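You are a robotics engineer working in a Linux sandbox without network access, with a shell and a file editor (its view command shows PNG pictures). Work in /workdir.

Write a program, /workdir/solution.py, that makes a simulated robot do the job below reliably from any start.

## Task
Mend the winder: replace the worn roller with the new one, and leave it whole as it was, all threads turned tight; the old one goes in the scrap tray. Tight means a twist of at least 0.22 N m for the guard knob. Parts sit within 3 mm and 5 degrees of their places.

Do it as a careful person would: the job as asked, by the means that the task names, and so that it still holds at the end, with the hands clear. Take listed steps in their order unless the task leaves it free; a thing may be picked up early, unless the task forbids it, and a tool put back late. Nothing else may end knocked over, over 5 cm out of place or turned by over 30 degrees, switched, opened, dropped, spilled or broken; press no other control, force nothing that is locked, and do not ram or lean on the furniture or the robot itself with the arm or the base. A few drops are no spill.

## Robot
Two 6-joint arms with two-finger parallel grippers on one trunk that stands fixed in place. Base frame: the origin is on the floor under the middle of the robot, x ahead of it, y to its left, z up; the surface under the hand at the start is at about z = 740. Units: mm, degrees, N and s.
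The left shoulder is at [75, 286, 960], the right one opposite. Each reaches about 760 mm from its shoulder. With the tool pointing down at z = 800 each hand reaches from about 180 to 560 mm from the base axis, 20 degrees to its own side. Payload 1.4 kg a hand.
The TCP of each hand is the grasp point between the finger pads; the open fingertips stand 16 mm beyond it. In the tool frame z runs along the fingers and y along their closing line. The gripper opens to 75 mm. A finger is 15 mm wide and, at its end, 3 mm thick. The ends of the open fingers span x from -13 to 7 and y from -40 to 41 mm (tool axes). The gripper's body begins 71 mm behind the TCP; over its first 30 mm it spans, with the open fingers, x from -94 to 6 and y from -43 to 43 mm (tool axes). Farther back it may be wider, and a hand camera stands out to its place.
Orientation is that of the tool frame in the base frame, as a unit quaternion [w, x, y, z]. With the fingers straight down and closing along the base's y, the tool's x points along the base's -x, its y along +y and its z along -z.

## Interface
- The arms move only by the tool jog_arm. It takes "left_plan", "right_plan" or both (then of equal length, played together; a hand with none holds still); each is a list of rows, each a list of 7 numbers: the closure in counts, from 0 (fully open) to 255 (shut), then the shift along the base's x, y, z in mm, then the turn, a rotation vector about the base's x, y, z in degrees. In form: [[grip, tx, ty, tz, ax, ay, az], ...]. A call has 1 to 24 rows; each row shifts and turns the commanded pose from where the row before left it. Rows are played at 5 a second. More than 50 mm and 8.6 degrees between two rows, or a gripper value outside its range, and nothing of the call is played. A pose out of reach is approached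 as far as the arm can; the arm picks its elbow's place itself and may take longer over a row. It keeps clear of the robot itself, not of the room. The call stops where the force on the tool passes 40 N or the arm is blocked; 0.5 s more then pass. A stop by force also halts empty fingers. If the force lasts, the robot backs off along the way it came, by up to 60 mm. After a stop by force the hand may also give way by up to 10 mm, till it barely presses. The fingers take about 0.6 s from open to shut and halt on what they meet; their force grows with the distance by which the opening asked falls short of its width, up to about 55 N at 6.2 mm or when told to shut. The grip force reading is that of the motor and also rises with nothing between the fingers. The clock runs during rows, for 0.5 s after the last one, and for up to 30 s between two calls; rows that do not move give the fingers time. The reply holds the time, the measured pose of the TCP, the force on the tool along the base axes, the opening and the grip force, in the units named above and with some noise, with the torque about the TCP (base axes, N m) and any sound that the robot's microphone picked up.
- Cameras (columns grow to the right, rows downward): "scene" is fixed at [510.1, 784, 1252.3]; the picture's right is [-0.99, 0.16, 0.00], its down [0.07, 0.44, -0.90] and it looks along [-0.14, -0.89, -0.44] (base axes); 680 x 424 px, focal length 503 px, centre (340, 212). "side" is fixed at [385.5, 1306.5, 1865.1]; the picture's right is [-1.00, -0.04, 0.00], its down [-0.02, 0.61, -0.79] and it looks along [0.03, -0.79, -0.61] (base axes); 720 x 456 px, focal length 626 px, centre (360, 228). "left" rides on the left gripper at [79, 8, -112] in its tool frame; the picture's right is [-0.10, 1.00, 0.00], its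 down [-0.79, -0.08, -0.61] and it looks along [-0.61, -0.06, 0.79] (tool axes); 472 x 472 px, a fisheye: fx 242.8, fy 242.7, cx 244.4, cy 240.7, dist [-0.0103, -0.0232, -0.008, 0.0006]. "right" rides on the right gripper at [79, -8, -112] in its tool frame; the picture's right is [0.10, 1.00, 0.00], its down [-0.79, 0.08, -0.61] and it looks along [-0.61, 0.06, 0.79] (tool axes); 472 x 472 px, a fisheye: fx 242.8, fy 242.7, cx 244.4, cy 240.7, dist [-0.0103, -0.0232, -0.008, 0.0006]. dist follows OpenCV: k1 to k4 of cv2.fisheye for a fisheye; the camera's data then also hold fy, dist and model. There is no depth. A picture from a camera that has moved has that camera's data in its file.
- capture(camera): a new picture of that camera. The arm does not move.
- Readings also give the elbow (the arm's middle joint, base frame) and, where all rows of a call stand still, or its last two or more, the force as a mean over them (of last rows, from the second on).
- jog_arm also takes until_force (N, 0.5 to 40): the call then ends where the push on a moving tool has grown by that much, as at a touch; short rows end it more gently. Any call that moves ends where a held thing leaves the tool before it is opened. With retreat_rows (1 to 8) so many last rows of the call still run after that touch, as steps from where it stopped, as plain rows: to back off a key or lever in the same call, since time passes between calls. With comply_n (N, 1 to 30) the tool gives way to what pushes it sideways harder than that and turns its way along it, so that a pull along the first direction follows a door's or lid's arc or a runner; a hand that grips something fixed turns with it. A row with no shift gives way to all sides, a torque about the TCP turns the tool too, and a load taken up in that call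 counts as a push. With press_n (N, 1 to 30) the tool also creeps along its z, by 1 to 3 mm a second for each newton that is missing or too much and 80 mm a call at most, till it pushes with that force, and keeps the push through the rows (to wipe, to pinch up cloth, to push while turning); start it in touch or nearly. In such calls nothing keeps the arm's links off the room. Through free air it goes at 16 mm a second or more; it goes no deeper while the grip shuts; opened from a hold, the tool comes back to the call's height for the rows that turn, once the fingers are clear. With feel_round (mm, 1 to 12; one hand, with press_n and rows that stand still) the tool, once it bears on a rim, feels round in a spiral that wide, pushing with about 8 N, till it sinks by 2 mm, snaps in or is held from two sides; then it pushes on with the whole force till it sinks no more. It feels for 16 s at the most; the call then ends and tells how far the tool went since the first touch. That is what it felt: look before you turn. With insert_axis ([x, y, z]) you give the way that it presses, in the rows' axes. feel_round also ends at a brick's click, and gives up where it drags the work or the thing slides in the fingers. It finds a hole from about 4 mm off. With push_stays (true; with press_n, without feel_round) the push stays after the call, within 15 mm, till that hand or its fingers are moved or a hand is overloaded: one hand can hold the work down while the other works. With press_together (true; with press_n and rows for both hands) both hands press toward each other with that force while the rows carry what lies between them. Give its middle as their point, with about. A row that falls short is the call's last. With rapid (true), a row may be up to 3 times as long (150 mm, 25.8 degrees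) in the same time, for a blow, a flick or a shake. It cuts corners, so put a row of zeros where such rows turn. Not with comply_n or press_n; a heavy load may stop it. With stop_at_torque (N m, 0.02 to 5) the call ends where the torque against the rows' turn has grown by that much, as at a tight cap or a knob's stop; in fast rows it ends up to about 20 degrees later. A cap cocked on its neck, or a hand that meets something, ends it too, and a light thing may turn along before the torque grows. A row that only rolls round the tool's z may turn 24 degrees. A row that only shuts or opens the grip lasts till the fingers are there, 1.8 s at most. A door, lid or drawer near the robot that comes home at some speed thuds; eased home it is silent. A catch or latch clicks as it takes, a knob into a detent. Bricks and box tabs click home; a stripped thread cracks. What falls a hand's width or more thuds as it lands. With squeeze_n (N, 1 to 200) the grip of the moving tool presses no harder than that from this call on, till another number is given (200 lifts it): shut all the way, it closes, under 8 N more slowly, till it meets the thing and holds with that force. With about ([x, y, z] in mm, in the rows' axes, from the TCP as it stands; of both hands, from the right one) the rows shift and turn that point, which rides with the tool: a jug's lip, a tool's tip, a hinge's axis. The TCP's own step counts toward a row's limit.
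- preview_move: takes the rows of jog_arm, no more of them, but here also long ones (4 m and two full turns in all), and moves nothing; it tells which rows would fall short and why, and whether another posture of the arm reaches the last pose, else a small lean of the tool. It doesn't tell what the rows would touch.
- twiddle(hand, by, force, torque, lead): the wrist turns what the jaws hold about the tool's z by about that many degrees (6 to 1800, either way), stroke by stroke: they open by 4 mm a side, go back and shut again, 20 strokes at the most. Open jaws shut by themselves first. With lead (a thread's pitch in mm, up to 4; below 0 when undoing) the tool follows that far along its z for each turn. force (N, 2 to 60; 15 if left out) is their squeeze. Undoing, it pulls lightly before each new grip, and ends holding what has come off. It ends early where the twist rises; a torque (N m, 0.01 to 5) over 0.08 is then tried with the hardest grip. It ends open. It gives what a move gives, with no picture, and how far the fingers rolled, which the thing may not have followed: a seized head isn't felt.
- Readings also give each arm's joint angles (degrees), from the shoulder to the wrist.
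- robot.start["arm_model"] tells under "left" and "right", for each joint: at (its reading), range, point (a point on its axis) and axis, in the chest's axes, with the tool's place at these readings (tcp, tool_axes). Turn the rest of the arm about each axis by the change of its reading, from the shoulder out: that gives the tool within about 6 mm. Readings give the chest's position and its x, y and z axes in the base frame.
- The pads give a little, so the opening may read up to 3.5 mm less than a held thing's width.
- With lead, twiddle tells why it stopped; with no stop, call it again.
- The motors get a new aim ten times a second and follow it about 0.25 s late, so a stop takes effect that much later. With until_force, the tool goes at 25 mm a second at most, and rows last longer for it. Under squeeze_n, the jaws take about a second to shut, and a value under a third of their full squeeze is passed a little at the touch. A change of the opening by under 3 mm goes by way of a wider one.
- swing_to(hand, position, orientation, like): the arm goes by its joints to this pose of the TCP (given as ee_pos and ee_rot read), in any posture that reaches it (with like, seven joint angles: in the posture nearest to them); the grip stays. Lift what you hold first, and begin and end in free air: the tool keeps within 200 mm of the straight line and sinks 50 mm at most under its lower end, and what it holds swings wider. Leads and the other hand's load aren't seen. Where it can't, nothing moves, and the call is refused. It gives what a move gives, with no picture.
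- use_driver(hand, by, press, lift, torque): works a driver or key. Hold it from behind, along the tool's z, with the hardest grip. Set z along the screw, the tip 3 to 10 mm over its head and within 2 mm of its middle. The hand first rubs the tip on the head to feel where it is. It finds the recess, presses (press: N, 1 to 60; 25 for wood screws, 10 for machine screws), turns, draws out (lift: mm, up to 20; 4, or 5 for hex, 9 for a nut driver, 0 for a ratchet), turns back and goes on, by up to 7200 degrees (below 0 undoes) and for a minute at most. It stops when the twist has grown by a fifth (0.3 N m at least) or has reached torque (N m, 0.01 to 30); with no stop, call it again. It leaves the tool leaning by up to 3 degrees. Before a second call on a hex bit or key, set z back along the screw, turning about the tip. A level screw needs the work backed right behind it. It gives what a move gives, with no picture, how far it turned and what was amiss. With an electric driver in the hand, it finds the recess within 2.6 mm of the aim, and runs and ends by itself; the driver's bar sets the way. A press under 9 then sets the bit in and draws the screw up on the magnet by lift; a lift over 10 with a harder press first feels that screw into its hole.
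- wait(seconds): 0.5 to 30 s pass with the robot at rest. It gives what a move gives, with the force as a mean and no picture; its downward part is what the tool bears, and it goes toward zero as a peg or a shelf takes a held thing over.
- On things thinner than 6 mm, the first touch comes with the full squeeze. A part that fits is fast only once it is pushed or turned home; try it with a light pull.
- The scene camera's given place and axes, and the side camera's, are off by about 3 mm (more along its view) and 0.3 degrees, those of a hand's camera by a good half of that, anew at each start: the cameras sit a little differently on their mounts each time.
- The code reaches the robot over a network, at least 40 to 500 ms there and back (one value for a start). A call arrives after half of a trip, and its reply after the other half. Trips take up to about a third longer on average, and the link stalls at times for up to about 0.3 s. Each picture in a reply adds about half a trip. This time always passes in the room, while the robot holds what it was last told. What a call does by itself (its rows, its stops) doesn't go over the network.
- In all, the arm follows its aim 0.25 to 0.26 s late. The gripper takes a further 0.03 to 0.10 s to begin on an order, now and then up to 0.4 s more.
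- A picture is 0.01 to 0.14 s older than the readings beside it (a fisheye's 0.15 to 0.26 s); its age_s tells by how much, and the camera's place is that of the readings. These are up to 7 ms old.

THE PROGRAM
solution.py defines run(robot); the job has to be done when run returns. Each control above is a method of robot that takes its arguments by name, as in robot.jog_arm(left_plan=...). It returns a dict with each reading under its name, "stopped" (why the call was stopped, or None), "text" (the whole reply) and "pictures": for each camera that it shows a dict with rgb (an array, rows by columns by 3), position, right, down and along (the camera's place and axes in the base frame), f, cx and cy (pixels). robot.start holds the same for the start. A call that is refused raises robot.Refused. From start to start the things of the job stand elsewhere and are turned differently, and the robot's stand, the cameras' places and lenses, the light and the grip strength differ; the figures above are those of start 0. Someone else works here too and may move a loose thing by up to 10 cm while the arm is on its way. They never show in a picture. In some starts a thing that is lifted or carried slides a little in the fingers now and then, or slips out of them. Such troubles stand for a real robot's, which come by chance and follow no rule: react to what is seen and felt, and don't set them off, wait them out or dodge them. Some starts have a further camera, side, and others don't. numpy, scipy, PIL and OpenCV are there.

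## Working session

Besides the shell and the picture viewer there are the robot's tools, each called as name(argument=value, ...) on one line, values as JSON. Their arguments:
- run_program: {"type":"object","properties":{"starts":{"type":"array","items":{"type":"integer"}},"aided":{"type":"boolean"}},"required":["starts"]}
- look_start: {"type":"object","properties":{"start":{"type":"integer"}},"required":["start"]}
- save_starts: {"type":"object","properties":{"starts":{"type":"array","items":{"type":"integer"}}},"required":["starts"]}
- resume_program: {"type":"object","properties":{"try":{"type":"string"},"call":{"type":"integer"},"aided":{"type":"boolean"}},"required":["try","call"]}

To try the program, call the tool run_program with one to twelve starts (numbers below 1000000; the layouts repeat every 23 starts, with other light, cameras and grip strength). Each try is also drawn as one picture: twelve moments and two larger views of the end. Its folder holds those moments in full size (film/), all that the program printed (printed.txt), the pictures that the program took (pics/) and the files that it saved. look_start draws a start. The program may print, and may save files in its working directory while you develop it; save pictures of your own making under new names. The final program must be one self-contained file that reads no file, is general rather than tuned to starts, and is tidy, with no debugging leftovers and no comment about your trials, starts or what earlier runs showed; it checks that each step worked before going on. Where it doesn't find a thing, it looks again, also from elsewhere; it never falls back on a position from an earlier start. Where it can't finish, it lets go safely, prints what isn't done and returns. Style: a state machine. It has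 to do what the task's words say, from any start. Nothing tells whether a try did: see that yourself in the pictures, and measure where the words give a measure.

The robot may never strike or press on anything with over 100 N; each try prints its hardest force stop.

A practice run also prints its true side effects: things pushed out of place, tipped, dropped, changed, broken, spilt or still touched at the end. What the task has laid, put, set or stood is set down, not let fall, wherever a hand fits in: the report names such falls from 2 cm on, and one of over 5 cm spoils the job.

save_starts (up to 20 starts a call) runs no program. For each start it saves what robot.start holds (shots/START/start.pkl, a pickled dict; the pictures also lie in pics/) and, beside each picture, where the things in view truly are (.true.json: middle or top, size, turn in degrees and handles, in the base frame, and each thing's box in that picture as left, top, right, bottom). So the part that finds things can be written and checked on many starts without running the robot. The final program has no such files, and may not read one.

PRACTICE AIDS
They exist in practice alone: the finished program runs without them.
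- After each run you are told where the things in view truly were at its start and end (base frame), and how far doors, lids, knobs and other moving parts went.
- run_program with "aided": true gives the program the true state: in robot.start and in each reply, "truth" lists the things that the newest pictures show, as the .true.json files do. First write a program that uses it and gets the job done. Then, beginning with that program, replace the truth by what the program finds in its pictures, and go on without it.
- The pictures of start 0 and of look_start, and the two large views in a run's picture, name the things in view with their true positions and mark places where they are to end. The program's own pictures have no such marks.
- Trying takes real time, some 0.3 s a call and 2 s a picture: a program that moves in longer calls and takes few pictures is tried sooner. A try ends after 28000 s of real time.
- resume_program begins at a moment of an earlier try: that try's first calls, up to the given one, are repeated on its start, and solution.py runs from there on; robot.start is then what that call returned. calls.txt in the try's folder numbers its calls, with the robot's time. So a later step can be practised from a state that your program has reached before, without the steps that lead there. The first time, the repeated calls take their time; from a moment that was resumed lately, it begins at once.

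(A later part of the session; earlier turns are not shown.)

```bash
cd /workdir && cat src/d_arm.py
```

```text
# ---------------------------------------------------------------- the arms

JOINTS = [0, 1, 3, 4, 5, 6]
EASY_POSTURE = vec(20, 35, 80, 55, 90, 0)
FULL_OPENING = 75.0
SHOULDER = np.eye(6)[1]
ELBOW, LEAST_BEND = 2, 35.0                              # a straighter arm strays far from its readings
STAND_BOX = vec((-500, -600, -900), (168, 600, -105))    # from the chest
STIFFNESS = vec(1.4, 1.4, 1.4, 0.4, 0.4, 0.15)           # N m per degree
LAG = vec(0.58, 0.25, 0.6, 1.0, 0.9, 0.9)                # degrees by which friction holds a joint back,
LAG_PER_LEVER = vec(0, 3.9, 2.0, 0, 0, 0)                # and how that grows per metre of lever
LOCAL_DOUBT = vec(1.3, 1.3, 1.3, 0.35, 0.35, 0.2)


def grid_points(xs, ys, zs):
    return np.stack(np.meshgrid(xs, ys, zs), axis=-1).reshape(-1, 3).astype(float)


def finger_points(opening, side):
    """Points on one wedge-shaped finger, in the tool frame."""
    back, out, depth = grid_points(np.linspace(0, 1, 6), (0, 1), np.arange(0, 73, 9)).T
    thickness = np.interp(depth, (0, 36, 72), (3, 13, 34)) * (1 - 0.5 * back)
    return np.c_[5 - back * (18 + 1.1 * depth), side * (opening / 2 + out * thickness), 16 - depth]


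def palm_points(opening):
    return grid_points(np.linspace(-94, 4, 11), np.linspace(-1, 1, 13) * (opening / 2 + 30), (-58, -85))


@functools.cache
def body_points(opening):
    wrist = grid_points((-80, -45, -10), (-35, 0, 35), (-115, -150, -190))
    stalk = grid_points((10, 25, 40), (-12, 12), (-106,))
    camera = grid_points((62, 79, 96), (-24, 0, 24), (-96, -128))
    return np.vstack([palm_points(opening), wrist, stalk, camera])


@functools.cache
def hand_points(opening):
    return np.vstack([finger_points(opening, -1), finger_points(opening, 1), body_points(opening)])


OPEN_HAND = hand_points(60)


def eased(count):
    """Fractions of a way that start and end slowly."""
    even = np.arange(1, count + 1) / count
    return 0.2 * even + 0.8 * even ** 2 * (3 - 2 * even)


class Chain:
    """The kinematics of one arm, in the base frame."""

    def __init__(self, model, chest):
        self.zero = np.array(model["at"], float)[JOINTS]
        self.limits = np.array(model["range"], float)[JOINTS]
        self.points = np.array(model["point"], float)[JOINTS] + chest
        axes = np.array(model["axis"], float)[JOINTS]
        self.axes = axes / np.linalg.norm(axes, axis=1, keepdims=True)
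        self.tool = Pose(model["tcp"] + chest, nearest_rotation(np.array(model["tool_axes"], float).T))

    def forward(self, q):
        """The tool's pose at the joint angles q, and its Jacobian per degree."""
        link, axes, points = Pose(np.zeros(3)), [], []
        for R, axis, point in zip(turn(self.axes * (q - self.zero)[:, None]), self.axes, self.points):
            axes.append(link.R @ axis)
            points.append(link.at(point))
            link = link * Pose(point - R @ point, R)
        tool = link * self.tool
        return tool, np.vstack([np.radians(np.cross(axes, tool.p - np.array(points))).T, np.array(axes).T])

    def pose(self, q):
        return self.forward(q)[0]

    def levers(self, q):
        """How far the tool rises with each joint, in metres per radian."""
        return np.degrees(self.forward(q)[1][2]) / 1000

    def solve(self, pose, q):
        """The joint angles near q that give this pose, or None."""
        for _ in range(25):
            tool, jacobian = self.forward(q)
            error = tool.to(pose)
            if abs(error).max() < 0.005:
                return q
            step = np.linalg.solve(jacobian.T @ jacobian + 1e-3 * np.eye(6), jacobian.T @ error)
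            q = q + step * min(1.0, 25 / abs(step).max())
        return None

    def margin(self, q):
        return float(np.minimum(q - self.limits[:, 0], self.limits[:, 1] - q).min())


class Arm:
    """One arm: where it truly is in the winder's frame, and moves that allow for its joints' friction."""

    def __init__(self, robot, hand):
        start = robot.start
        self.robot, self.hand = robot, hand
        chest = np.array(start["chest position"], float)
        self.chain, self.stand = Chain(start["arm_model"][hand], chest), STAND_BOX + chest
        self.mount = Pose(start[hand + "_ee_pos"], self.chain.tool.R).inverse() * View(start["pictures"][hand]).told
        self.lag, self.sag = LAG, np.zeros(6)
        self.grip, self.side = 0, 1 if hand == "left" else -1
        self.part = self.held = None
        self._take(start)
        self.rest()
        self.last_seen = self.aim
        self.refer_to(Pose(TABLE_HEIGHT * UP))

    def _take(self, reply):
        hand = self.hand
        self.reply = reply
        self.q = np.array(reply[hand + "_joint angles"], float)[JOINTS]
        tool, jacobian = self.chain.forward(self.q)
        reach = jacobian[:3]
        self.q += reach.T @ np.linalg.solve(reach @ reach.T + 4 * np.eye(3), reply[hand + "_ee_pos"] - tool.p)
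        self.gap = reply[hand + "_finger_gap"]
        self.twist = reply[hand + "_moment"][2]
        return reply

    # -- readings and truth

    def refer_to(self, winder):
        """Take the winder to stand about here in the base frame, and forget what pictures have shown."""
        self.winder = winder
        self.errors = np.zeros(16)
        self.doubt = np.diag(np.r_[1, 1, 1, 4, 2, 2, 40, 40, 8, 4, LOCAL_DOUBT] ** 2)

    def base(self, errors=None):
        """The arm's base frame as seen from the winder."""
        errors = self.errors if errors is None else errors
        return standing(errors[6:9], errors[9]) * self.winder.inverse()

    def _true_pose(self, q, errors):
        """Errors: the joints' offsets (6), the base's shift and turn (4), and a local rest (6)."""
        return (self.base(errors) * self.chain.pose(q + errors[:6])).nudged(errors[10:])

    def pose_at(self, q):
        return self._true_pose(q, self.errors)

    @property
    def pose(self):
        return self.pose_at(self.q)

    def joints_for(self, pose, near=EASY_POSTURE):
        """The joint readings at which the tool truly is at this pose, or None."""
        target = self.base().inverse() * pose.nudged(-self.errors[10:])
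        q = self.chain.solve(target, near + self.errors[:6])
        return None if q is None else q - self.errors[:6]

    def margin_at(self, pose):
        """How many degrees the arm has to spare at this pose, to its limits and its stand; below 0 out of reach."""
        q = self.joints_for(pose)
        if q is None:
            return -90.0
        return min(self.chain.margin(q) - 8, (q[ELBOW] - LEAST_BEND) / 3, self.room_to_stand(q) / 2 - 5)

    def room_to_stand(self, q):
        return clearance(self.chain.pose(q).at(OPEN_HAND), [self.stand])

    def within_reach(self, pose):
        """The pose, swung outwards or towards an easy attitude as far as the arm needs to get there; or None."""
        outwards = pose.p - self.base().at(self.chain.points[0])
        axis, easier = np.cross(outwards, UP) / norm(outwards[:2]), pose.to(pointing_down(pose.p))[3:]
        turns = [axis * angle for angle in range(0, 50, 4)] + [easier * part for part in (0.1, 0.2, 0.3)]
        turned = (Pose(pose.p, turn(angles) @ pose.R) for angles in turns)
        return next((pose for pose in turned if self.margin_at(pose) >= 0), None)

    def near(self, pose):
        reached = self.within_reach(pose)
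        if reached is None:
            raise Trouble(f"the {self.hand} arm cannot reach {pose.p.round()}")
        return reached

    def capture(self):
        """A new picture, with the hand itself blacked out."""
        view = View(self.robot.capture(camera=self.hand)["pictures"][self.hand])
        view.pose = self.mount
        for side in (-1, 1):
            finger = finger_points(self.gap, side)
            view.black_out(finger[finger[:, 2] > -21])
            view.black_out(finger[finger[:, 2] < -19])
        view.black_out(np.vstack([palm_points(self.gap), grid_points((-10,), (-45, 45), (-200,))]))
        return view

    def locate(self, view):
        """Correct the readings by the plate's edges in a new picture. Returns how many edge points agree."""
        here = self.chain.pose(self.q)
        moved = self.last_seen.to(here)
        kept = 0.95 * np.exp(-norm(moved[:3]) / 200 - norm(moved[3:]) / 90)
        fading = np.r_[np.ones(10), np.full(6, kept)]
        self.last_seen = here
        self.errors = self.errors * fading
        self.doubt = self.doubt * np.outer(fading, fading)
        self.doubt[10:, 10:] += np.diag(LOCAL_DOUBT ** 2 * (1 - kept ** 2))
        pose = self.pose
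        effect = np.stack([pose.to(self._true_pose(self.q, self.errors + 0.01 * e)) for e in np.eye(16)], axis=1) / 0.01
        before = effect @ self.doubt @ effect.T

        def misfit_at(step, reach):
            edges = plate_edges(view.placed(pose.nudged(step) * self.mount), reach)
            return lambda trial: distances(view.placed(pose.nudged(trial) * self.mount), *edges)

        reaches = (22, 14, 8, 4, 2, 2) if np.trace(before[:3, :3]) > 40 else (8, 4, 2, 2)
        step, after, agreeing = fit_edges(misfit_at, reaches, before)
        if agreeing >= 30:
            gain = self.doubt @ effect.T @ np.linalg.inv(before)
            self.errors = self.errors + gain @ step
            self.errors[10:] += self.pose.to(pose.nudged(step))
            self.doubt = self.doubt - gain @ (before - after) @ gain.T
        view.pose = self.pose * self.mount
        return agreeing

    def look(self):
        view = self.capture()
        self.locate(view)
        return view

    # -- moves

    def play(self, path, **options):
        """Command a list of joint angles, one a row, allowing for the weight in the hand."""
        offset = self.sag + (self.part.weight if self.part else 0) * self.chain.levers(path[-1]) / STIFFNESS
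        poses = [self.chain.pose(q + offset) for q in path]
        longest = 3 if options.get("rapid") else 1
        while poses:
            rows = []
            while poses and len(rows) < 24:
                step = self.aim.to(poses[0])
                size = max(norm(step[:3]) / 48, norm(step[3:]) / 8.4) / longest
                if size > 1:
                    step /= np.ceil(size)
                else:
                    poses.pop(0)
                step = np.r_[step[:3].round(1), step[3:].round(2)]    # as the robot takes it
                rows.append([self.grip, *step])
                self.aim = self.aim.nudged(step)
            fault = self._jog(rows, **options)
            if fault:
                raise Trouble(f"the {self.hand} arm was stopped: {fault}")

    def _jog(self, rows, **options):
        """Play the rows. Returns why they fell short, or None."""
        reply = self._take(self.robot.jog_arm(**{self.hand + "_plan": rows}, **options))
        fault = reply["stopped"] or ("out of reach" if "out of reach" in reply["text"] else None)
        if fault:
            self.rest()
        return fault

    def rest(self):
        """Aim at where the arm is, after a call that has left the aim unknown."""
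        reply = self.reply
        position, orientation = reply[self.hand + "_ee_pos"], reply[self.hand + "_ee_rot"]
        self.aim = Pose(position, Rotation.from_quat(np.roll(orientation, -1)).as_matrix())
        self._take(self.robot.swing_to(hand=self.hand, position=position, orientation=orientation,
                                       like=reply[self.hand + "_joint angles"]))

    def lag_at(self, q):
        return self.lag + LAG_PER_LEVER * abs(self.chain.levers(q))

    def follow(self, path, relax=True, free=False, **options):
        """Run through the joint angles, leading each joint by its friction.

        After a move through `free` air, learn from how far short the joints have stopped.
        """
        path = np.array([self.q] + list(path))
        steps = np.diff(path, axis=0)
        ways = np.clip(steps / np.clip(0.1 * abs(steps).max(axis=0), 0.03, 0.1), -1, 1)
        leads = ways * [self.lag_at(q) for q in path[1:]]
        rows = [path[0] + 0.8 * leads[0], *(path[1:] + leads), path[-1] + leads[-1]]
        self.play(rows + [path[-1]] * relax, **options)
        if free:
            self._learn(path[-1], np.trunc(ways[-1]) * (ways[-1] * (path[-1] - path[0]) > 0.5))

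    def _learn(self, wanted, ways):
        miss = np.clip(wanted - self.q, -0.6, 0.6) * abs(ways)
        self.lag = np.clip(self.lag + 0.2 * miss * ways, LAG - 0.5, LAG + 0.5)
        self.sag = np.clip(self.sag + 0.15 * miss, -1, 1)

    def through(self, poses, **options):
        path = [self.q]
        margin, bend = min(3, self.chain.margin(self.q) - 1), min(LEAST_BEND - 9, self.q[ELBOW] - 1)
        for pose in poses:
            path.append(self.joints_for(pose, path[-1]))
            if path[-1] is None or self.chain.margin(path[-1]) < margin or path[-1][ELBOW] < bend:
                raise Trouble(f"the {self.hand} arm cannot reach {poses[-1].p.round()}")
        self.follow(path[1:], **options)

    def line(self, pose, speed=60.0, **options):
        """Go straight to the pose."""
        start = self.pose
        step = start.to(pose)
        count = int(np.ceil(1.4 * max(norm(step[:3]) * 5 / speed, norm(step[3:]) / 7.5))) + 1
        self.through([start.nudged(step * part) for part in eased(count)], **options)

    def swing(self, q):
        """Go through free air to these joint angles."""
        before, step = self.q, self.pose.to(self.pose_at(q))
        count = int(np.ceil(1.4 * max(norm(step[:3]) / 30, abs(q - before).max() / 7.5))) + 1
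        self.follow([before + (q - before) * part for part in eased(count)], free=True)

    def effects(self):
        """How the tool shifts and turns per degree of each joint."""
        jacobian, axes = self.chain.forward(self.q)[1], self.base().R
        return np.vstack([axes @ jacobian[:3], axes @ jacobian[3:]])

    def arc(self):
        """The tool's shift per millimetre of rise if only the shoulder moves."""
        shift = self.effects()[:3] @ SHOULDER
        return shift / shift[2]

    def dip(self, height):
        """Sink to this height by the shoulder alone, so that no other joint's friction leads the tool astray."""
        self._nudge(SHOULDER * min(0, height - self.pose.p[2]) / (self.effects()[2] @ SHOULDER))

    def trim(self, pose, above=0.0, within=0.7, height=2.5, lean=1.2, tries=10):
        """Close in, with as few joints as will do, on the place `above` a pose from which a dip leads to it."""
        onto_arc = np.eye(6)
        onto_arc[:2, 2] = -self.arc()[:2]
        weight = onto_arc / vec(within, within, height, lean, lean, lean)[:, None]
        pose = pose.shifted(above * self.arc())
        for _ in range(tries):
            error = weight @ self.pose.to(pose)
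            if max(norm(error[:2]), abs(error[2]), norm(error[3:])) < 1:
                return
            effects, scatter = weight @ self.effects(), 0.2 * self.lag_at(self.q)
            best = (np.inf, None)
            for choice in range(1, 64):
                used = np.array([choice >> j & 1 for j in range(6)], bool)
                step = np.zeros(6)
                step[used] = np.linalg.lstsq(effects[:, used], error, rcond=None)[0]
                cost = np.sum((error - effects @ step) ** 2) + np.sum((effects * scatter * used) ** 2)
                if cost < best[0]:
                    best = (cost, step)
            goal = self.q + best[1]
            self._nudge(best[1])
            self._learn(goal, np.sign(best[1]))

    def _nudge(self, step):
        start, lead = self.q, self.lag_at(self.q) * np.sign(step)
        self.play([start + 0.7 * lead, *(start + lead + part * step for part in (0.33, 0.67, 1, 1)), start + step])

    def _work_fingers(self, grip, **options):
        self.grip = grip
        self._jog([[grip, 0, 0, 0, 0, 0, 0]] * 2, **options)

    def open(self, opening):
        self.part = self.held = None
        self._work_fingers(int(np.clip(round(255 * (1 - opening / FULL_OPENING)), 0, 255)))

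    def shut(self, squeeze):
        self._work_fingers(255, squeeze_n=squeeze)
```

```bash
cd /workdir && cat src/e_bench.py
```

```text
# ---------------------------------------------------------------- handling parts

HOVER = 45.0
SQUEEZE = 30.0
LEANS, ALL_LEANS = range(0, 41, 5), range(-40, 51, 5)
WIDE, NARROW = 17.0, 8.0    # by how much the open fingers are wider than a part
SPOTS = [(-120, y) for y in range(-200, 161, 30)] + [(x, y) for x in (-100, -40, 20) for y in (-270, -330, -390)]
LOOKOUTS = ((-110, 60, 0), (-90, 300, 0), (40, 90, -80), (30, 340, -50), (-90, -110, -20))   # the left hand's x, y, yaw
LOOKOUT_HEIGHT = 175.0
OFFSETS = ((0, 0), (0, 0), (1.5, 0), (-1.5, 0), (0, 1.5), (0, -1.5))    # round a pin's middle, one for each attempt


def hovering(tool):
    """The tool drawn back upwards, as steeply as keeps a part between its fingers."""
    way = UP - tool.R[2, 1] * tool.R[:, 1]
    return tool.shifted(HOVER * way / norm(way))


def beyond(value, allowed):
    return max(0, min(allowed) - value, value - max(allowed))


class Bench:
    """Both arms and where the loose parts are: finding, picking up, carrying and setting down."""

    def __init__(self, robot):
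        self.right, self.left = Arm(robot, "right"), Arm(robot, "left")
        self.busy = self.left
        self.places = {part: part.seat for part in (KNOB, GUARD, COLLAR, WORN_ROLLER)}
        self.failed_grasps = []

    def is_seated(self, part):
        return part in self.places and self.places[part] is part.seat

    def is_by_seat(self, part):
        return part in self.places and part.seat is not None and norm((self.places[part].p - part.seat.p)[:2]) < 60

    def is_askew(self, part):
        """Whether the part was last seen leaning on something."""
        place = self.places.get(part)
        if place is None or place is part.seat:
            return False
        height = part.box(place)[0][2] - ground_under(place.at(part.middle), self.grounds(part))
        return abs(height) > 4.5 or min(abs(tilt_of(place) - tilt) for tilt in part.tilts) > 1

    def obstacles(self, *left_out):
        loose = [part.box(place) for part, place in self.places.items() if part not in left_out]
        return [TABLE_BOX, PLATE_BOX, BLOCK_BOX, UNDER_MANDREL, *FITTINGS, *loose]

    def grounds(self, part):
        """The boxes on which the part may come to rest."""
        boxes = [TABLE_BOX, PLATE_BOX, BLOCK_BOX]
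        for other, height in ((GUARD, 4), (WORN_ROLLER, 24), (NEW_ROLLER, 24), (TRAY, TRAY_FLOOR)):
            if other is not part and other in self.places:
                low, high = other.box(self.places[other])
                boxes.append((low, (*high[:2], low[2] + height)))
        return boxes

    # -- getting about

    def arms(self):
        """The arms that can go and look: the busy one first, and alone while it holds something."""
        return [self.busy] + [arm for arm in (self.left, self.right) if arm is not self.busy and not self.busy.part]

    def take_turn(self, arm):
        """Let this arm work, with the other one out at its own side."""
        idle = self.busy
        if idle is not arm:
            self.travel(idle, idle.base() * pointing_down([300, idle.side * 380, TABLE_HEIGHT + 220], lean=10))
            self.busy = arm

    def travel(self, arm, goal):
        """Go to the goal, as low as is clear of everything on the way."""
        start, boxes = arm.pose, self.obstacles()
        shape = hand_points(arm.gap)
        if arm.part:
            shape = np.vstack([shape, arm.held.at(arm.part.points)])
        last = arm.joints_for(arm.near(goal))
        for height in np.arange(min(start.p[2], goal.p[2]), 300, 7):
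            first, second = (q if height <= pose.p[2] else arm.joints_for(arm.near(Pose([*pose.p[:2], height], pose.R)))
                             for pose, q in ((start, arm.q), (goal, last)))
            way = first + np.outer(np.linspace(0, 1, 16), second - first)
            if all(clearance(arm.pose_at(q).at(shape), boxes) > 12 and arm.room_to_stand(q) > 3 for q in way):
                break
        for q in [first] * (first is not arm.q) + [second] + [last] * (second is not last):
            arm.swing(q)

    def lookout(self, arm, number):
        x, y, yaw = LOOKOUTS[number]
        return pointing_down([x, arm.side * y, LOOKOUT_HEIGHT], arm.side * yaw, 10)

    def lift(self, arm, height):
        """Raise the tool straight up to about this height."""
        goal = Pose([*arm.pose.p[:2], height], arm.pose.R)
        for _ in range(3):
            if arm.pose.p[2] < height - 5:
                arm.line(arm.near(goal), speed=40)

    # -- looking

    def see(self, part, view):
        """Note where the part is, if this picture shows it."""
        seated = self.is_by_seat(part) and is_on_seat(view, part)
        place = part.seat if seated else spot_part(view, part, self.grounds(part), self.places.get(part))
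        if place is not None:
            self.places[part] = place
        return place is not None

    def see_neighbours(self, view, part, point):
        """Note whether other loose parts have been moved near this point."""
        for other, place in self.places.items():
            if other is not part and place is not other.seat and norm(place.p - point) < 170:
                now = spot_part(view, other, self.grounds(other), place)
                if now is not None and 15 < norm(now.p - place.p) < 120:
                    self.places[other] = now

    def sightings(self, part):
        """Pictures of the part: from here, from over its last place, and from all over the table with either hand."""
        view = self.busy.look()
        if self.see(part, view):
            yield view
        for arm in self.arms():
            lookouts = [self.lookout(arm, number) for number in range(len(LOOKOUTS))]
            if part in self.places:
                over = [*self.places[part].p[:2], LOOKOUT_HEIGHT]
                lookouts = [pointing_down(over, -arm.side * yaw, 10) for yaw in (0, 80)] + lookouts
            for lookout in filter(arm.within_reach, lookouts):
                self.take_turn(arm)
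                self.travel(arm, lookout)
                view = arm.look()
                if self.see(part, view):
                    yield view
        self.places.pop(part, None)
        raise Trouble(f"the {part.name} is nowhere to be seen")

    def find(self, part):
        return next(self.sightings(part))

    def views_round(self, point):
        """Pictures of the point from several sides."""
        views, over = [], [*point[:2], max(point[2] + 70, 130)]
        for arm in self.arms():
            lookouts = [pointing_down(over, -arm.side * yaw, 10) for yaw in (80, 10, -60)]
            for lookout in filter(arm.within_reach, lookouts * (len(views) < 2)):
                self.take_turn(arm)
                self.travel(arm, lookout)
                views.append(arm.look())
        return views

    def examine(self, part):
        """Note how the part rests about its supposed place. Returns whether it is there."""
        for _ in range(3):
            point = self.places[part].at(part.middle)
            views = self.views_round(point)
            seated = self.is_by_seat(part) and sum(is_on_seat(view, part) for view in views) > 1
            place = part.seat if seated else place_from(views, part, self.grounds(part))
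            if place is None:
                return False
            self.places[part] = place
            if norm((place.at(part.middle) - point)[:2]) < 60:
                break
        return True

    def track_down(self, part):
        """Find a part that may have fallen, and may lie anyhow."""
        sightings = self.sightings(part)
        while part not in self.places or not self.examine(part):
            next(sightings)

    def holds(self, arm):
        return arm.part is not None and abs(arm.gap - arm.part.width_in(arm.held)) < 4

    def check_hold(self, arm):
        """Make sure that the part is still held, and see whether it has shifted in the fingers. Returns the picture."""
        part = arm.part
        if not self.holds(arm):
            raise Trouble(f"the {part.name} has slipped out of the fingers")
        view = arm.look()
        place = arm.pose * arm.held
        fits = [fit_part([view], part, place.shifted(-drop * UP), vec(0.7, 0.7, 3, 2, 2, 0.5), (4, 2, 2))
                for drop in (0, 4, 8, 12)]
        ratings = [rating(view, part, *fit) for fit in fits]
        slid = fits[np.argmax(ratings)][0]
        print("   hold", part.name, np.round(ratings, 2), place.to(slid))
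        aside = (slid.p - place.p) * (1, 1, 0)
        if max(ratings) > 0.45 and place.p[2] - slid.p[2] > 3:
            arm.held = arm.pose.inverse() * slid
        elif max(ratings) > 0.7 and norm(aside) > 0.5:
            arm.held = arm.pose.inverse() * place.shifted(aside * (1 - 0.5 / norm(aside)))
        return view

    # -- choosing

    def elbow_room(self, part, place, held, spare):
        """The space round the hand, opened so much wider than the part, when it has come down to it at this place."""
        if place is part.seat:
            return np.inf
        tool, level = place * held.inverse(), part.box(place)[0][2]
        hand = tool.at(hand_points(part.width_in(held) + spare))
        if hand[:, 2].min() < level - 7:
            return -1.0
        room = clearance(hand, [box for box in self.obstacles(part, TRAY) if box[1][2] > level + 5])
        return min(room, tool.at(body_points(60))[:, 2].min() - level - 3)

    def opening_for(self, part, place, held):
        roomy = self.elbow_room(part, place, held, WIDE) > min(3, self.elbow_room(part, place, held, NARROW) - 1)
        return part.width_in(held) + (WIDE if roomy else NARROW)

    def awkwardness(self, arm, part, place, held):
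        """How hard it is for the hand to come down to the part at this place; infinite if it cannot."""
        tool, room = place * held.inverse(), self.elbow_room(part, place, held, WIDE)
        if room < 0 and self.elbow_room(part, place, held, NARROW) < 0:
            return np.inf
        margin = arm.margin_at(tool)
        hover = arm.within_reach(hovering(tool)) if margin >= 0 else None
        if hover is None:
            return np.inf
        hand = tool.at(OPEN_HAND)
        behind = (hand[:, 0] - 0.45 * hand[:, 2]).max()     # how far the hand stands out towards the leaflet
        failures = sum(place is not part.seat and norm(tool.to(failed)) < 25 for failed in self.failed_grasps)
        return (max(0, 6 - margin) + 0.1 * max(0, 15 - room) ** 2 + 0.3 * max(0, behind - 85)
                + norm(tool.to(hover)[3:]) + 60 * failures)

    def best_grasp(self, arm, part, place, leans, settled=False):
        """The best grasp's cost, and the part's place and hold for it.

        The part is to stand upright at one of the leans. A hand that has `settled` over it is loath to turn.
        """
        usual, reluctance = (yaw_of(arm.pose), 0.2) if settled else (-5 * arm.side, 0.03)

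        def option(stance, tilt, lean, higher=0, yaw=0):
            held = part.hold(lean, tilt, higher, yaw)
            askance = (yaw_of(stance) + yaw - usual + 180) % 360 - 180
            cost = 0.15 * abs(lean) + reluctance * abs(askance) + 3 * beyond(lean_of(held), leans) + 0.8 * higher
            return cost, (stance * part.rest(tilt), held)

        if place is part.seat:
            options = [(0.15 * lean, (place, part.hold(lean))) for lean in leans]
        else:
            ways = [(*stance, lean) for stance in part.stances(place) for lean in ALL_LEANS]
            options = [option(*way) for way in ways]
            options += [option(stance, 0, lean, higher=10) for stance, tilt, lean in ways if tilt == 0]
            options += [option(stance, 90, lean, yaw=yaw)
                        for stance, tilt, lean in ways if abs(tilt - 90) < 20 for yaw in (-90, 90)]
        return cheapest(options, lambda option: self.awkwardness(arm, part, *option))

    def room_for(self, part, place):
        """The space between the part at this place and the other things on the table."""
        footprint = place.at(part.points) * (1, 1, 0)
        return min(clearance(footprint, self.obstacles(part)[1:]), footprint[:, 0].min() - WORK_AREA[0][0] - 15)

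    def best_place(self, arm, spots, surcharge):
        """The best way to set the held part down, as nearly upright as can be, on one of these (cost, point) spots."""
        part, lean = arm.part, lean_of(arm.held)
        way = 1 if lean > 0 else -1

        def extra(place):
            cost = self.awkwardness(arm, part, place, arm.held)
            return cost + surcharge(place) if cost < np.inf else cost

        for tilt in part.tilts:
            needed = lean - way * tilt
            askew = [angle for angle in (0, 5, 10, 15) if angle <= max(0, abs(needed) - 30)
                     and beyond(needed - np.sign(needed) * angle, ALL_LEANS) < 3]
            options = [(cost + 0.03 * abs(yaw) + angle,
                        standing(point, -arm.side * yaw) * part.rest(way * tilt + np.sign(needed) * angle))
                       for cost, point in spots for yaw in range(-75, 121, 15) for angle in askew]
            place = cheapest(options, extra)[1]
            if place is not None:
                return place
        raise Trouble(f"there is no place for the {part.name}")

    def leans_for_seat(self, part):
        """The leans with which the right hand can bring a part down onto its pins."""
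        places = (part.seat, Pose([*part.seat.p[:2], STUD_TOP + 20]))
        margins = {lean: min(self.right.margin_at(place * part.hold(lean).inverse()) for place in places)
                   for lean in LEANS}
        return [lean for lean in LEANS if margins[lean] >= min(3, max(margins.values()))]

    # -- picking up and setting down

    def hover_over(self, part, arms, leans):
        """Bring the open hand of the first arm that can over the part, wherever that is by then.

        Returns the arm, and the part's place and hold for the grasp.
        """
        if part not in self.places:
            self.find(part)
        settled = None
        for _ in range(5):
            grasps = ((arm, self.best_grasp(arm, part, self.places[part], leans, arm is settled)[1]) for arm in arms)
            arm, grasp = next((pair for pair in grasps if pair[1]), (None, None))
            if arm is None:
                raise Trouble(f"no hand can get at the {part.name}")
            hover = arm.near(hovering(grasp[0] * grasp[1].inverse()))
            away = arm.pose.to(hover)
            if arm is settled and norm(away[:3]) < 18 and norm(away[3:]) < 20:
                return arm, *grasp
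            self.take_turn(arm)
            arm.open(part.width + WIDE)
            self.travel(arm, hover)
            view = arm.look() if self.is_seated(part) or self.is_askew(part) else self.find(part)
            self.see_neighbours(view, part, self.places[part].p)
            settled = self.busy
        raise Trouble(f"the {part.name} does not stay where it was seen")

    def pick_up(self, part, arms, leans=LEANS):
        """Take the part with the first of these arms that can. Returns that arm."""
        arm, place, held = self.hover_over(part, arms, leans)
        seated, grasp, opening = self.is_seated(part), place * held.inverse(), self.opening_for(part, place, held)
        self.failed_grasps.append(grasp)
        if opening != part.width + WIDE:
            arm.open(opening)
        arm.line(grasp.shifted(6 * arm.arc()), free=True)
        view = arm.look()
        if arm.pose.p[2] > grasp.p[2] + 20:
            raise Trouble(f"something is in the way to the {part.name}")
        if not seated and not behind_block(view, place.at(part.middle))[0]:
            place, share = fit_resting([view], part, place)
            print("   between", part.name, round(share, 2), round(likeness(view, part, place), 2))
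            if rating(view, part, place, share) < 0.35:
                raise Trouble(f"the {part.name} is not between the fingers")
        grasp = place * held.inverse()
        arm.trim(grasp, above=6, within=2, height=3.5, lean=1.5, tries=5)
        arm.dip(grasp.p[2])
        arm.shut(SQUEEZE)
        if abs(arm.gap - part.width_in(held)) > 3:
            raise Trouble(f"the fingers have missed the {part.name}")
        view = arm.look()
        measured, share = fit_resting([view], part, place)
        print("   grasp", part.name, round(share, 2), place.to(measured), "lean", round(lean_of(held)), "tilt", round(tilt_of(place)), "gap", arm.gap)
        arm.part = part
        arm.held = arm.pose.inverse() * (measured if share > 0.4 and norm(measured.p - place.p) < 6 else place)
        del self.places[part]
        self.draw_out(arm, *part.box(place))
        self.lift(arm, arm.pose.p[2] + (STUD_TOP + 15 - place.p[2] if seated else 30))
        self.check_hold(arm)
        self.failed_grasps.clear()
        return arm

    def draw_out(self, arm, low, high):
        """If the held part, with these corners, lies under the mandrel, slide it out towards the robot."""
        near, far = vec(*MANDREL_BOX)
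        if high[2] < near[2] and (low - 3 < far)[:2].all() and (high + 3 > near)[:2].all():
            arm.line(arm.pose.shifted(4 * UP), speed=20)
            arm.line(arm.pose.shifted(vec(near[0] - 12 - high[0], 0, 2)), speed=25)

    def tool_for(self, arm, place):
        """The tool's pose that has the held part at this place."""
        return place * arm.held.inverse()

    def carry_over(self, arm, place):
        """Bring the held part over this place. Returns the picture from there."""
        self.travel(arm, self.tool_for(arm, place).shifted(35 * UP))
        return self.check_hold(arm)

    def lower(self, arm, place):
        """Ease the held part down till it rests on something. Returns how far over this place that is."""
        def left():
            return (arm.pose * arm.held).p[2] - place.p[2]

        for _ in range(3):
            goal = arm.pose.shifted(-(max(0, left()) + 7) * UP)
            arm.line(goal, speed=15)
            if arm.pose.p[2] > goal.p[2] + 3.5:
                break
        arm.play([arm.q])
        print("   lowered", _, (arm.pose * arm.held).p - place.p)
        return left()

    def release(self, arm, place):
        part = arm.part
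        if not self.holds(arm):
            raise Trouble(f"the {part.name} has slipped out of the fingers")
        self.places[part] = place
        arm.open(part.width_in(arm.held) + WIDE)
        self.lift(arm, arm.pose.p[2] + HOVER)
        self.find(part)

    def set_down(self, arm, place):
        """From over the place: set the held part down there, and see how it has come to rest."""
        arm.line(self.tool_for(arm, place).shifted(9 * UP))
        if self.lower(arm, place) > 16:
            raise Trouble(f"the {arm.part.name} does not go all the way down")
        self.release(arm, place)

    def lay_aside(self, arm, wish, taker, leans=LEANS):
        """Set the held part down on a free spot near the wish, where the arm `taker` can pick it up well."""
        part = arm.part

        def surcharge(place):
            room = self.room_for(part, place)
            if room < 8:
                return np.inf
            return 0.2 * max(0, 45 - room) + min(500, self.best_grasp(taker, part, place, leans)[0])

        place = self.best_place(arm, [(0.05 * norm(vec(*spot) - wish), (*spot, 0)) for spot in SPOTS], surcharge)
        self.see_neighbours(self.carry_over(arm, place), part, place.p)
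        if self.room_for(part, place) < 5:
            raise Trouble(f"the spot for the {part.name} is no longer free")
        self.set_down(arm, place)

    def fetch(self, part, leans, wish):
        """Get the part into the right hand, to stand upright at one of the leans; move or right it first if need be."""
        arm = self.busy
        for _ in range(6):
            if arm.part:
                self.lay_aside(arm, wish, self.right, leans)
            level = not self.is_askew(part)
            arm = self.pick_up(part, (self.right, self.left), leans)
            lean = lean_of(arm.held)
            if level and arm is self.right and beyond(lean, leans) < 4 and norm(arm.held.p - part.hold(lean).p) < 6:
                return
        raise Trouble(f"the {part.name} cannot be brought upright into the right hand")

    def thread_on(self, part, entries):
        """Lower the held part over its pins, which it meets at these heights, and leave it seated."""
        arm = self.right

        def at(height, offset=(0, 0)):
            return self.tool_for(arm, Pose([*(part.seat.p[:2] + offset), height]))

        self.travel(arm, at(entries[0] + 18))
        for offset in OFFSETS:
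            self.check_hold(arm)
            arm.line(at(entries[0], offset).shifted(6 * arm.arc()), speed=30)
            for entry, depth in zip(entries, (*entries[1:], entries[-1] - 13)):
                arm.look()
                arm.trim(at(entry, offset), above=4, height=1.5, lean=1)
                print("   over", entry, (arm.pose * arm.held).p, arm.pose.to(at(entry, offset).shifted(4 * arm.arc())))
                arm.dip(at(depth + 4).p[2])
            print("   in", (arm.pose * arm.held).p, arm.reply["right_ft_force"])
            if arm.pose.p[2] < at(entries[-1] - 3.5).p[2]:
                arm.line(at(part.seat.p[2]), speed=25)
                if self.lower(arm, part.seat) < 5:
                    return self.release(arm, part.seat)
            self.lift(arm, at(entries[0] + 15).p[2])
        raise Trouble(f"the {part.name} does not go over its pin")
```

```bash
cd /workdir && cat src/f_job.py; cat tmp/edrop.py; cat build.sh final.sh
```

```text
# ---------------------------------------------------------------- the knob

KNOB_TRAVEL = KNOB.play
PULL = 8.0                 # mm that a light pull on the knob asks of the arm
TIGHT = 0.6                # N m as read: well over 0.22 N m, whatever the wrist's friction adds


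class Strokes:
    """Turning the knob on its stud, as far with each grip as the right arm can."""

    def __init__(self, arm):
        self.arm = arm
        yaws, best = np.arange(-90, 151, 15), (0, None)
        for self.lean in range(0, 26, 5):
            reached = [arm.margin_at(self.grip_at(yaw, KNOB_TRAVEL + 20)) > 0 for yaw in yaws]
            for i in range(len(yaws)):
                for j in range(i + 2, min(i + 13, len(yaws))):
                    worth = yaws[j] - yaws[i] + 100 - 2 * self.lean - 0.05 * abs(yaws[i] + yaws[j] - 60)
                    if all(reached[i:j + 1]) and worth > best[0]:
                        best = (worth, (yaws[i], yaws[j], self.lean))
        if best[1] is None:
            raise Trouble("the knob is out of reach")
        self.low, self.high, self.lean = best[1]
        self.middle = (self.low + self.high) / 2
        self.most = int(2 * 360 * KNOB_TRAVEL / THREAD_PITCH / (self.high - self.low))
        print("   strokes", best[1])

    def grip_at(self, yaw, rise=KNOB_TRAVEL - 2):
        return standing(KNOB.seat.p + rise * UP, yaw) * KNOB.hold(self.lean).inverse()

    def take(self, yaw, squeeze, rise=KNOB_TRAVEL - 2, look=False):
        """Open, turn the hand to this yaw and grip the knob."""
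        arm = self.arm
        arm.open(KNOB.width + 22)
        start = yaw_of(arm.pose)
        count = int(abs(yaw - start) / 13) + 2
        arm.through([self.grip_at(start + (yaw - start) * part, rise) for part in eased(count)], rapid=True)
        if look:
            arm.look()
        arm.trim(self.grip_at(yaw, rise), within=2, height=3, lean=2, tries=3)
        arm.shut(squeeze)
        if abs(arm.gap - KNOB.width) > 3:
            raise Trouble("the fingers have missed the knob")

    def poses(self, angles, rises):
        """The tool's poses as the gripped knob is turned and raised by these amounts."""
        axis, here = KNOB.seat, self.arm.pose
        return [axis * standing(rise * UP, angle) * axis.inverse() * here for angle, rise in zip(angles, rises)]

    def turn_to(self, yaw, rise, **options):
        angle = yaw - yaw_of(self.arm.pose)
        parts = eased(int(abs(angle) / 11) + 2)
        self.arm.through(self.poses(angle * parts, rise * parts), rapid=True, **options)

    def comes_off(self):
        """Pull lightly, and tell whether the knob follows."""
        before = self.arm.pose.p[2]
        for needed in (1.2, 2.5, 7):
            self.arm.through(self.poses((0, 0, 0), PULL * vec(1, 2, 3) / 3))
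            print("   pull", round(self.arm.pose.p[2] - before, 1))
            if self.arm.pose.p[2] - before < needed:
                return False
        return True

    def unscrew(self):
        """Ends with the knob in the hand."""
        arm = self.arm
        for count in range(self.most):
            self.take(self.low, 45 if count % 8 == 0 else SQUEEZE, look=count % 4 == 0)
            held = arm.pose.inverse() * standing(KNOB.seat.p + KNOB_TRAVEL * UP, yaw_of(arm.pose))
            self.turn_to(self.high, 0.5)
            if self.comes_off():
                arm.part, arm.held = KNOB, held
                return
        raise Trouble("the knob does not come off its stud")

    def start_thread(self, offset):
        """Set the held knob on the stud and turn it. Returns whether the thread has caught."""
        arm = self.arm
        on_stud = standing([*(KNOB.seat.p[:2] + offset), STUD_TOP], self.middle) * arm.held.inverse()
        arm.line(on_stud.shifted(6 * arm.arc()), speed=30)
        arm.look()
        arm.trim(on_stud, above=4, height=1.5)
        print("   over", (arm.pose * arm.held).p)
        arm.dip(on_stud.p[2] - 2.5)
        print("   on", (arm.pose * arm.held).p)
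        self.turn_to(self.low, -2)
        print("   turned", (arm.pose * arm.held).p)
        return not self.comes_off()

    def tighten(self):
        """Run the knob down till it resists, then pull it tight."""
        for count in range(self.most):
            self.take(self.high, 20, look=count % 4 == 3)
            try:
                self.turn_to(self.low, -0.5, relax=False, stop_at_torque=0.3)
                resists = self.arm.twist > 0.25
            except Trouble:
                resists = True
            print("   in", count, round(yaw_of(self.arm.pose)), self.arm.twist)
            if resists and self.pull_tight():
                return
        raise Trouble("the knob does not get tight")

    def pull_tight(self):
        """Turn on slowly with the hardest grip. Returns whether the knob resists as a tight one does."""
        self.take(self.middle + 20, 55, rise=1)
        for count, pose in enumerate(self.poses(-np.arange(3, 46, 3), np.zeros(15))):
            self.arm.through([pose], relax=False)
            print("   twist", round(yaw_of(self.arm.pose), 1), self.arm.twist)
            if self.arm.twist > TIGHT or count > 3 and self.arm.twist < 0.2:
                break
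        return self.arm.twist > TIGHT


# ---------------------------------------------------------------- the job

PARKING = {KNOB: (-120, -50), GUARD: (-120, -170), COLLAR: (-120, 40), NEW_ROLLER: (-100, -270)}
MOST_MISHAPS, MOST_STEPS = 5, 40    # in one state, and in all


class Job(Bench):
    """The states of the job. Each can be begun afresh after a mishap, and returns the next one's name."""

    def survey(self):
        self.calibrate(self.left)
        self.travel(self.left, self.lookout(self.left, 1))
        self.find(TRAY)
        self.calibrate(self.right)
        self.find(NEW_ROLLER)
        return "take_off_knob"

    def take_off_knob(self):
        arm = self.right
        if self.is_seated(KNOB):
            self.reach_for_knob().unscrew()
            del self.places[KNOB]
            self.lift(arm, arm.pose.p[2] + 12)
        self.take_off(KNOB, PARKING[KNOB], arm)
        return "take_off_guard"

    def take_off_guard(self):
        self.take_off(GUARD, PARKING[GUARD], self.right)
        return "take_off_collar"

    def take_off_collar(self):
        self.take_off(COLLAR, PARKING[COLLAR], self.right)
        return "take_off_worn_roller"

    def take_off_worn_roller(self):
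        self.take_off(WORN_ROLLER, self.right.base().at([350, 0, 0])[:2], self.left)
        return "scrap_worn_roller"

    def scrap_worn_roller(self):
        """Only the left arm reaches the tray."""
        if TRAY not in self.places:
            self.find(TRAY)
        arm = self.busy
        if not arm.part and self.is_scrapped():
            return "fit_new_roller"
        if not arm.part:
            arm = self.pick_up(WORN_ROLLER, (self.left, self.right))
        if arm is self.right:
            return "take_off_worn_roller"
        tray = self.places[TRAY]
        place = self.best_place(arm, [(0, tray.p + TRAY_FLOOR * UP)], lambda place: 0)
        self.travel(arm, self.tool_for(arm, place).shifted(55 * UP))
        self.check_hold(arm)
        if not self.see(TRAY, arm.look()):
            self.travel(arm, self.lookout(arm, 1))
            self.find(TRAY)
        if norm(self.places[TRAY].p - tray.p) > 10 or arm.pose.p[2] > 150:
            raise Trouble("the scrap tray is not where it was")
        self.set_down(arm, place)
        if not self.is_scrapped():
            raise Trouble("the worn roller is not in the tray")
        return "fit_new_roller"

    def fit_new_roller(self):
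        self.fit(NEW_ROLLER, (PIN_TOP,))
        return "fit_collar"

    def fit_collar(self):
        self.fit(COLLAR, (PIN_TOP,))
        return "fit_guard"

    def fit_guard(self):
        """Held by its tab the guard droops, and meets the stud and the pins a little early."""
        self.fit(GUARD, (STUD_TOP + 2.5, PIN_TOP + 2))
        return "fit_knob"

    def fit_knob(self):
        arm = self.right
        if self.is_seated(KNOB):
            return "tighten_knob"
        strokes = Strokes(arm)
        self.fetch(KNOB, [strokes.lean], PARKING[KNOB])
        over_stud = standing(KNOB.seat.p + (KNOB_TRAVEL + 18) * UP, strokes.middle)
        for offset in OFFSETS:
            self.travel(arm, self.tool_for(arm, over_stud))
            self.check_hold(arm)
            if strokes.start_thread(offset):
                self.places[KNOB], arm.part = KNOB.seat, None
                return "tighten_knob"
        raise Trouble("the knob's thread does not catch")

    def tighten_knob(self):
        arm = self.right
        if not self.is_seated(KNOB):
            return "fit_knob"
        strokes = Strokes(arm) if arm.grip == 255 else self.reach_for_knob()
        strokes.tighten()
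        arm.open(KNOB.width + 22)
        self.lift(arm, arm.pose.p[2] + HOVER)
        return "inspect"

    def inspect(self):
        arm = self.right
        self.travel(arm, pointing_down(KNOB.seat.p + (-10, 20, 80), lean=10))
        view = arm.look()
        for part in (GUARD, KNOB):
            print("   seat", part.name, part.seat.to(fit_part([view], part, part.seat, vec(0.7, 0.7, 5, 0, 0, 0))[0]))
            if not is_on_seat(view, part):
                raise Trouble(f"the {part.name} does not sit in its place")
        self.travel(arm, self.lookout(arm, 0))
        return "done"

    # -- steps that the states share

    def calibrate(self, arm):
        self.take_turn(arm)
        for lookout in (None, (280, 100), (330, 220), (250, 0), (250, 330)):
            arm.refer_to(Pose(TABLE_HEIGHT * UP))
            if lookout:
                arm.swing(arm.joints_for(pointing_down([lookout[0], arm.side * lookout[1], 240], lean=12)))
            view = arm.capture()
            winder = spot_winder(view)
            if winder is not None:
                arm.refer_to(winder)
                if arm.locate(view) >= 100:
                    return
        raise Trouble(f"the {arm.hand} hand's camera does not find the winder")

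    def reach_for_knob(self):
        """Bring the open right hand round the knob on its stud. Returns the strokes that it can make there."""
        arm = self.right
        self.take_turn(arm)
        arm.open(KNOB.width + 22)
        self.travel(arm, pointing_down(KNOB.seat.p + (-15, 0, 70), lean=10))
        arm.look()
        strokes = Strokes(arm)
        arm.line(strokes.grip_at(max(0, strokes.low), 25))
        arm.look()
        arm.line(strokes.grip_at(max(0, strokes.low)), speed=40)
        return strokes

    def take_off(self, part, wish, taker):
        """Unless the part already lies on the table, put it there."""
        arm = self.busy
        if not arm.part:
            if part in self.places and part.box(self.places[part])[0][2] < 2 and not self.is_askew(part):
                return
            arm = self.pick_up(part, (self.right, self.left), self.leans_for_seat(part))
        self.lay_aside(arm, wish, taker)

    def fit(self, part, entries):
        if not self.is_seated(part):
            self.fetch(part, self.leans_for_seat(part), PARKING[part])
            self.thread_on(part, entries)
        if not self.is_seated(part):
            raise Trouble(f"the {part.name} does not sit in its place")

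    def is_scrapped(self):
        roller = self.places.get(WORN_ROLLER)
        if roller is None:
            return False
        return (abs(self.places[TRAY].inverse().at(roller.at(WORN_ROLLER.middle))) < (65, 45, 30)).all()

    # -- mishaps

    def recover(self, part):
        """Lift the working hand clear; unless it still holds the part in question, see where that is."""
        self.back_off()
        if part and not self.busy.part:
            self.track_down(part)

    def back_off(self):
        arm, part = self.busy, self.busy.part
        clear = min(arm.pose.p[2] + HOVER, LOOKOUT_HEIGHT)
        if part:
            place = arm.pose * arm.held
            arm.shut(SQUEEZE)
            try:
                if self.holds(arm):
                    self.lift(arm, clear)
                    return
            except Trouble:
                pass
            self.places[part] = standing([*place.p[:2], ground_under(place.p, self.grounds(part))], yaw_of(place))
        arm.open(arm.gap + WIDE if arm.grip == 255 and arm.gap > 5 else arm.gap)
        self.lift(arm, clear)
        arm.open(max(arm.gap, 50))

    def give_up(self, refused):
        """Leave the hands empty and clear, as far as that can be done."""
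        for step in (self.back_off, self.empty_hand, self.back_off):
            try:
                step()
            except (Trouble, refused) as trouble:
                print(f"letting go: {trouble}")

    def empty_hand(self):
        arm = self.busy
        if arm.part:
            self.lay_aside(arm, arm.pose.p[:2], arm)


STATES = {    # in their order, each with the part that it handles
    "survey": None, "take_off_knob": KNOB, "take_off_guard": GUARD, "take_off_collar": COLLAR,
    "take_off_worn_roller": WORN_ROLLER, "scrap_worn_roller": WORN_ROLLER, "fit_new_roller": NEW_ROLLER,
    "fit_collar": COLLAR, "fit_guard": GUARD, "fit_knob": KNOB, "tighten_knob": KNOB, "inspect": None,
}


def run(robot):
    job, state, mishaps = Job(robot), "survey", 0
    for _ in range(MOST_STEPS):
        try:
            if mishaps:
                job.recover(STATES[state])
            state, mishaps = getattr(job, state)(), 0
        except (Trouble, robot.Refused) as trouble:
            mishaps += 1
            print(f"{state}: {trouble}")
        if state == "done":
            print("The winder is mended.")
            return
        if mishaps > MOST_MISHAPS:
            break
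    job.give_up(robot.Refused)
    states = list(STATES)
    print("Not done:", ", ".join(states[states.index(state):]).replace("_", " "))
import random
STOP='tighten_knob'
RATE=0.035
def MAIN(R):
    rnd=random.Random(int(abs(R.start['right_ee_pos'][0])*1000)+SEED); done={}
    real=R.r
    class Inj:
        start=real.start; Refused=real.Refused
        def __getattr__(s,n): return getattr(real,n)
        def jog_arm(s,**k):
            f=sys._getframe(); who=[]; arm=None
            while f:
                who.append(f.f_code.co_name)
                if f.f_code.co_name=='play' and 'self' in f.f_locals: arm=f.f_locals['self']
                f=f.f_back
            if arm and arm.part and ('swing' in who or 'lift' in who) and R.state not in done and 'recover' not in who:
                rows=k[arm.hand+'_plan']
                for i in range(len(rows)):
                    if rnd.random()<RATE*(0.3 if 'lift' in who else 1):
                        done[R.state]=1
                        rows=[list(r) for r in rows[:i+3]]
                        for r in rows[i:]: r[0]=0
                        r=real.jog_arm(**{arm.hand+'_plan':rows}); r['stopped']='DROP '+arm.part.name
                        print('   DROP',arm.part.name,'call',R.n+1,'at',arm.base().at(r[arm.hand+'_ee_pos']).round())
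                        return r
            return real.jog_arm(**k)
    R.r=Inj()
    _run(R)
SEED=1
#!/bin/bash
cd /workdir; cat src/[a-x]_*.py tmp/dev.py $1 > solution.py
#!/bin/bash
cd /workdir; cat src/[a-x]_*.py | grep -v '^ *print("   ' > solution.py
python - <<'P'
import ast,re,collections
src=open('solution.py').read().rstrip()+'\n'; open('solution.py','w').write(src)
t=ast.parse(src); words=collections.Counter(re.findall(r'[A-Za-z_]\w*',src))
for n in ast.walk(t):
    if isinstance(n,(ast.FunctionDef,ast.ClassDef)) and words[n.name]<2 and not n.name.startswith('__'): print('unused def',n.name)
    if isinstance(n,ast.Name) and isinstance(n.ctx,ast.Store) and words[n.id]<2: print('unused name',n.id,n.lineno)
    if isinstance(n,ast.Attribute) and isinstance(n.ctx,ast.Store) and words[n.attr]<2: print('unused attr',n.attr)
    if isinstance(n,ast.FunctionDef):
        loads={x.id for x in ast.walk(n) if isinstance(x,ast.Name) and isinstance(x.ctx,ast.Load)}
        st={x.id for x in ast.walk(n) if isinstance(x,ast.Name) and isinstance(x.ctx,ast.Store)}|{a.arg for a in n.args.args}
        for s in st-loads-{'_','self','cls'}: print('unused local',n.name,s)
for i,l in enumerate(src.split('\n')):
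    if len(l)>120: print('long',i+1,len(l))
print(len(src.split('\n')),'lines;',src.count('print('),'prints')
P
```

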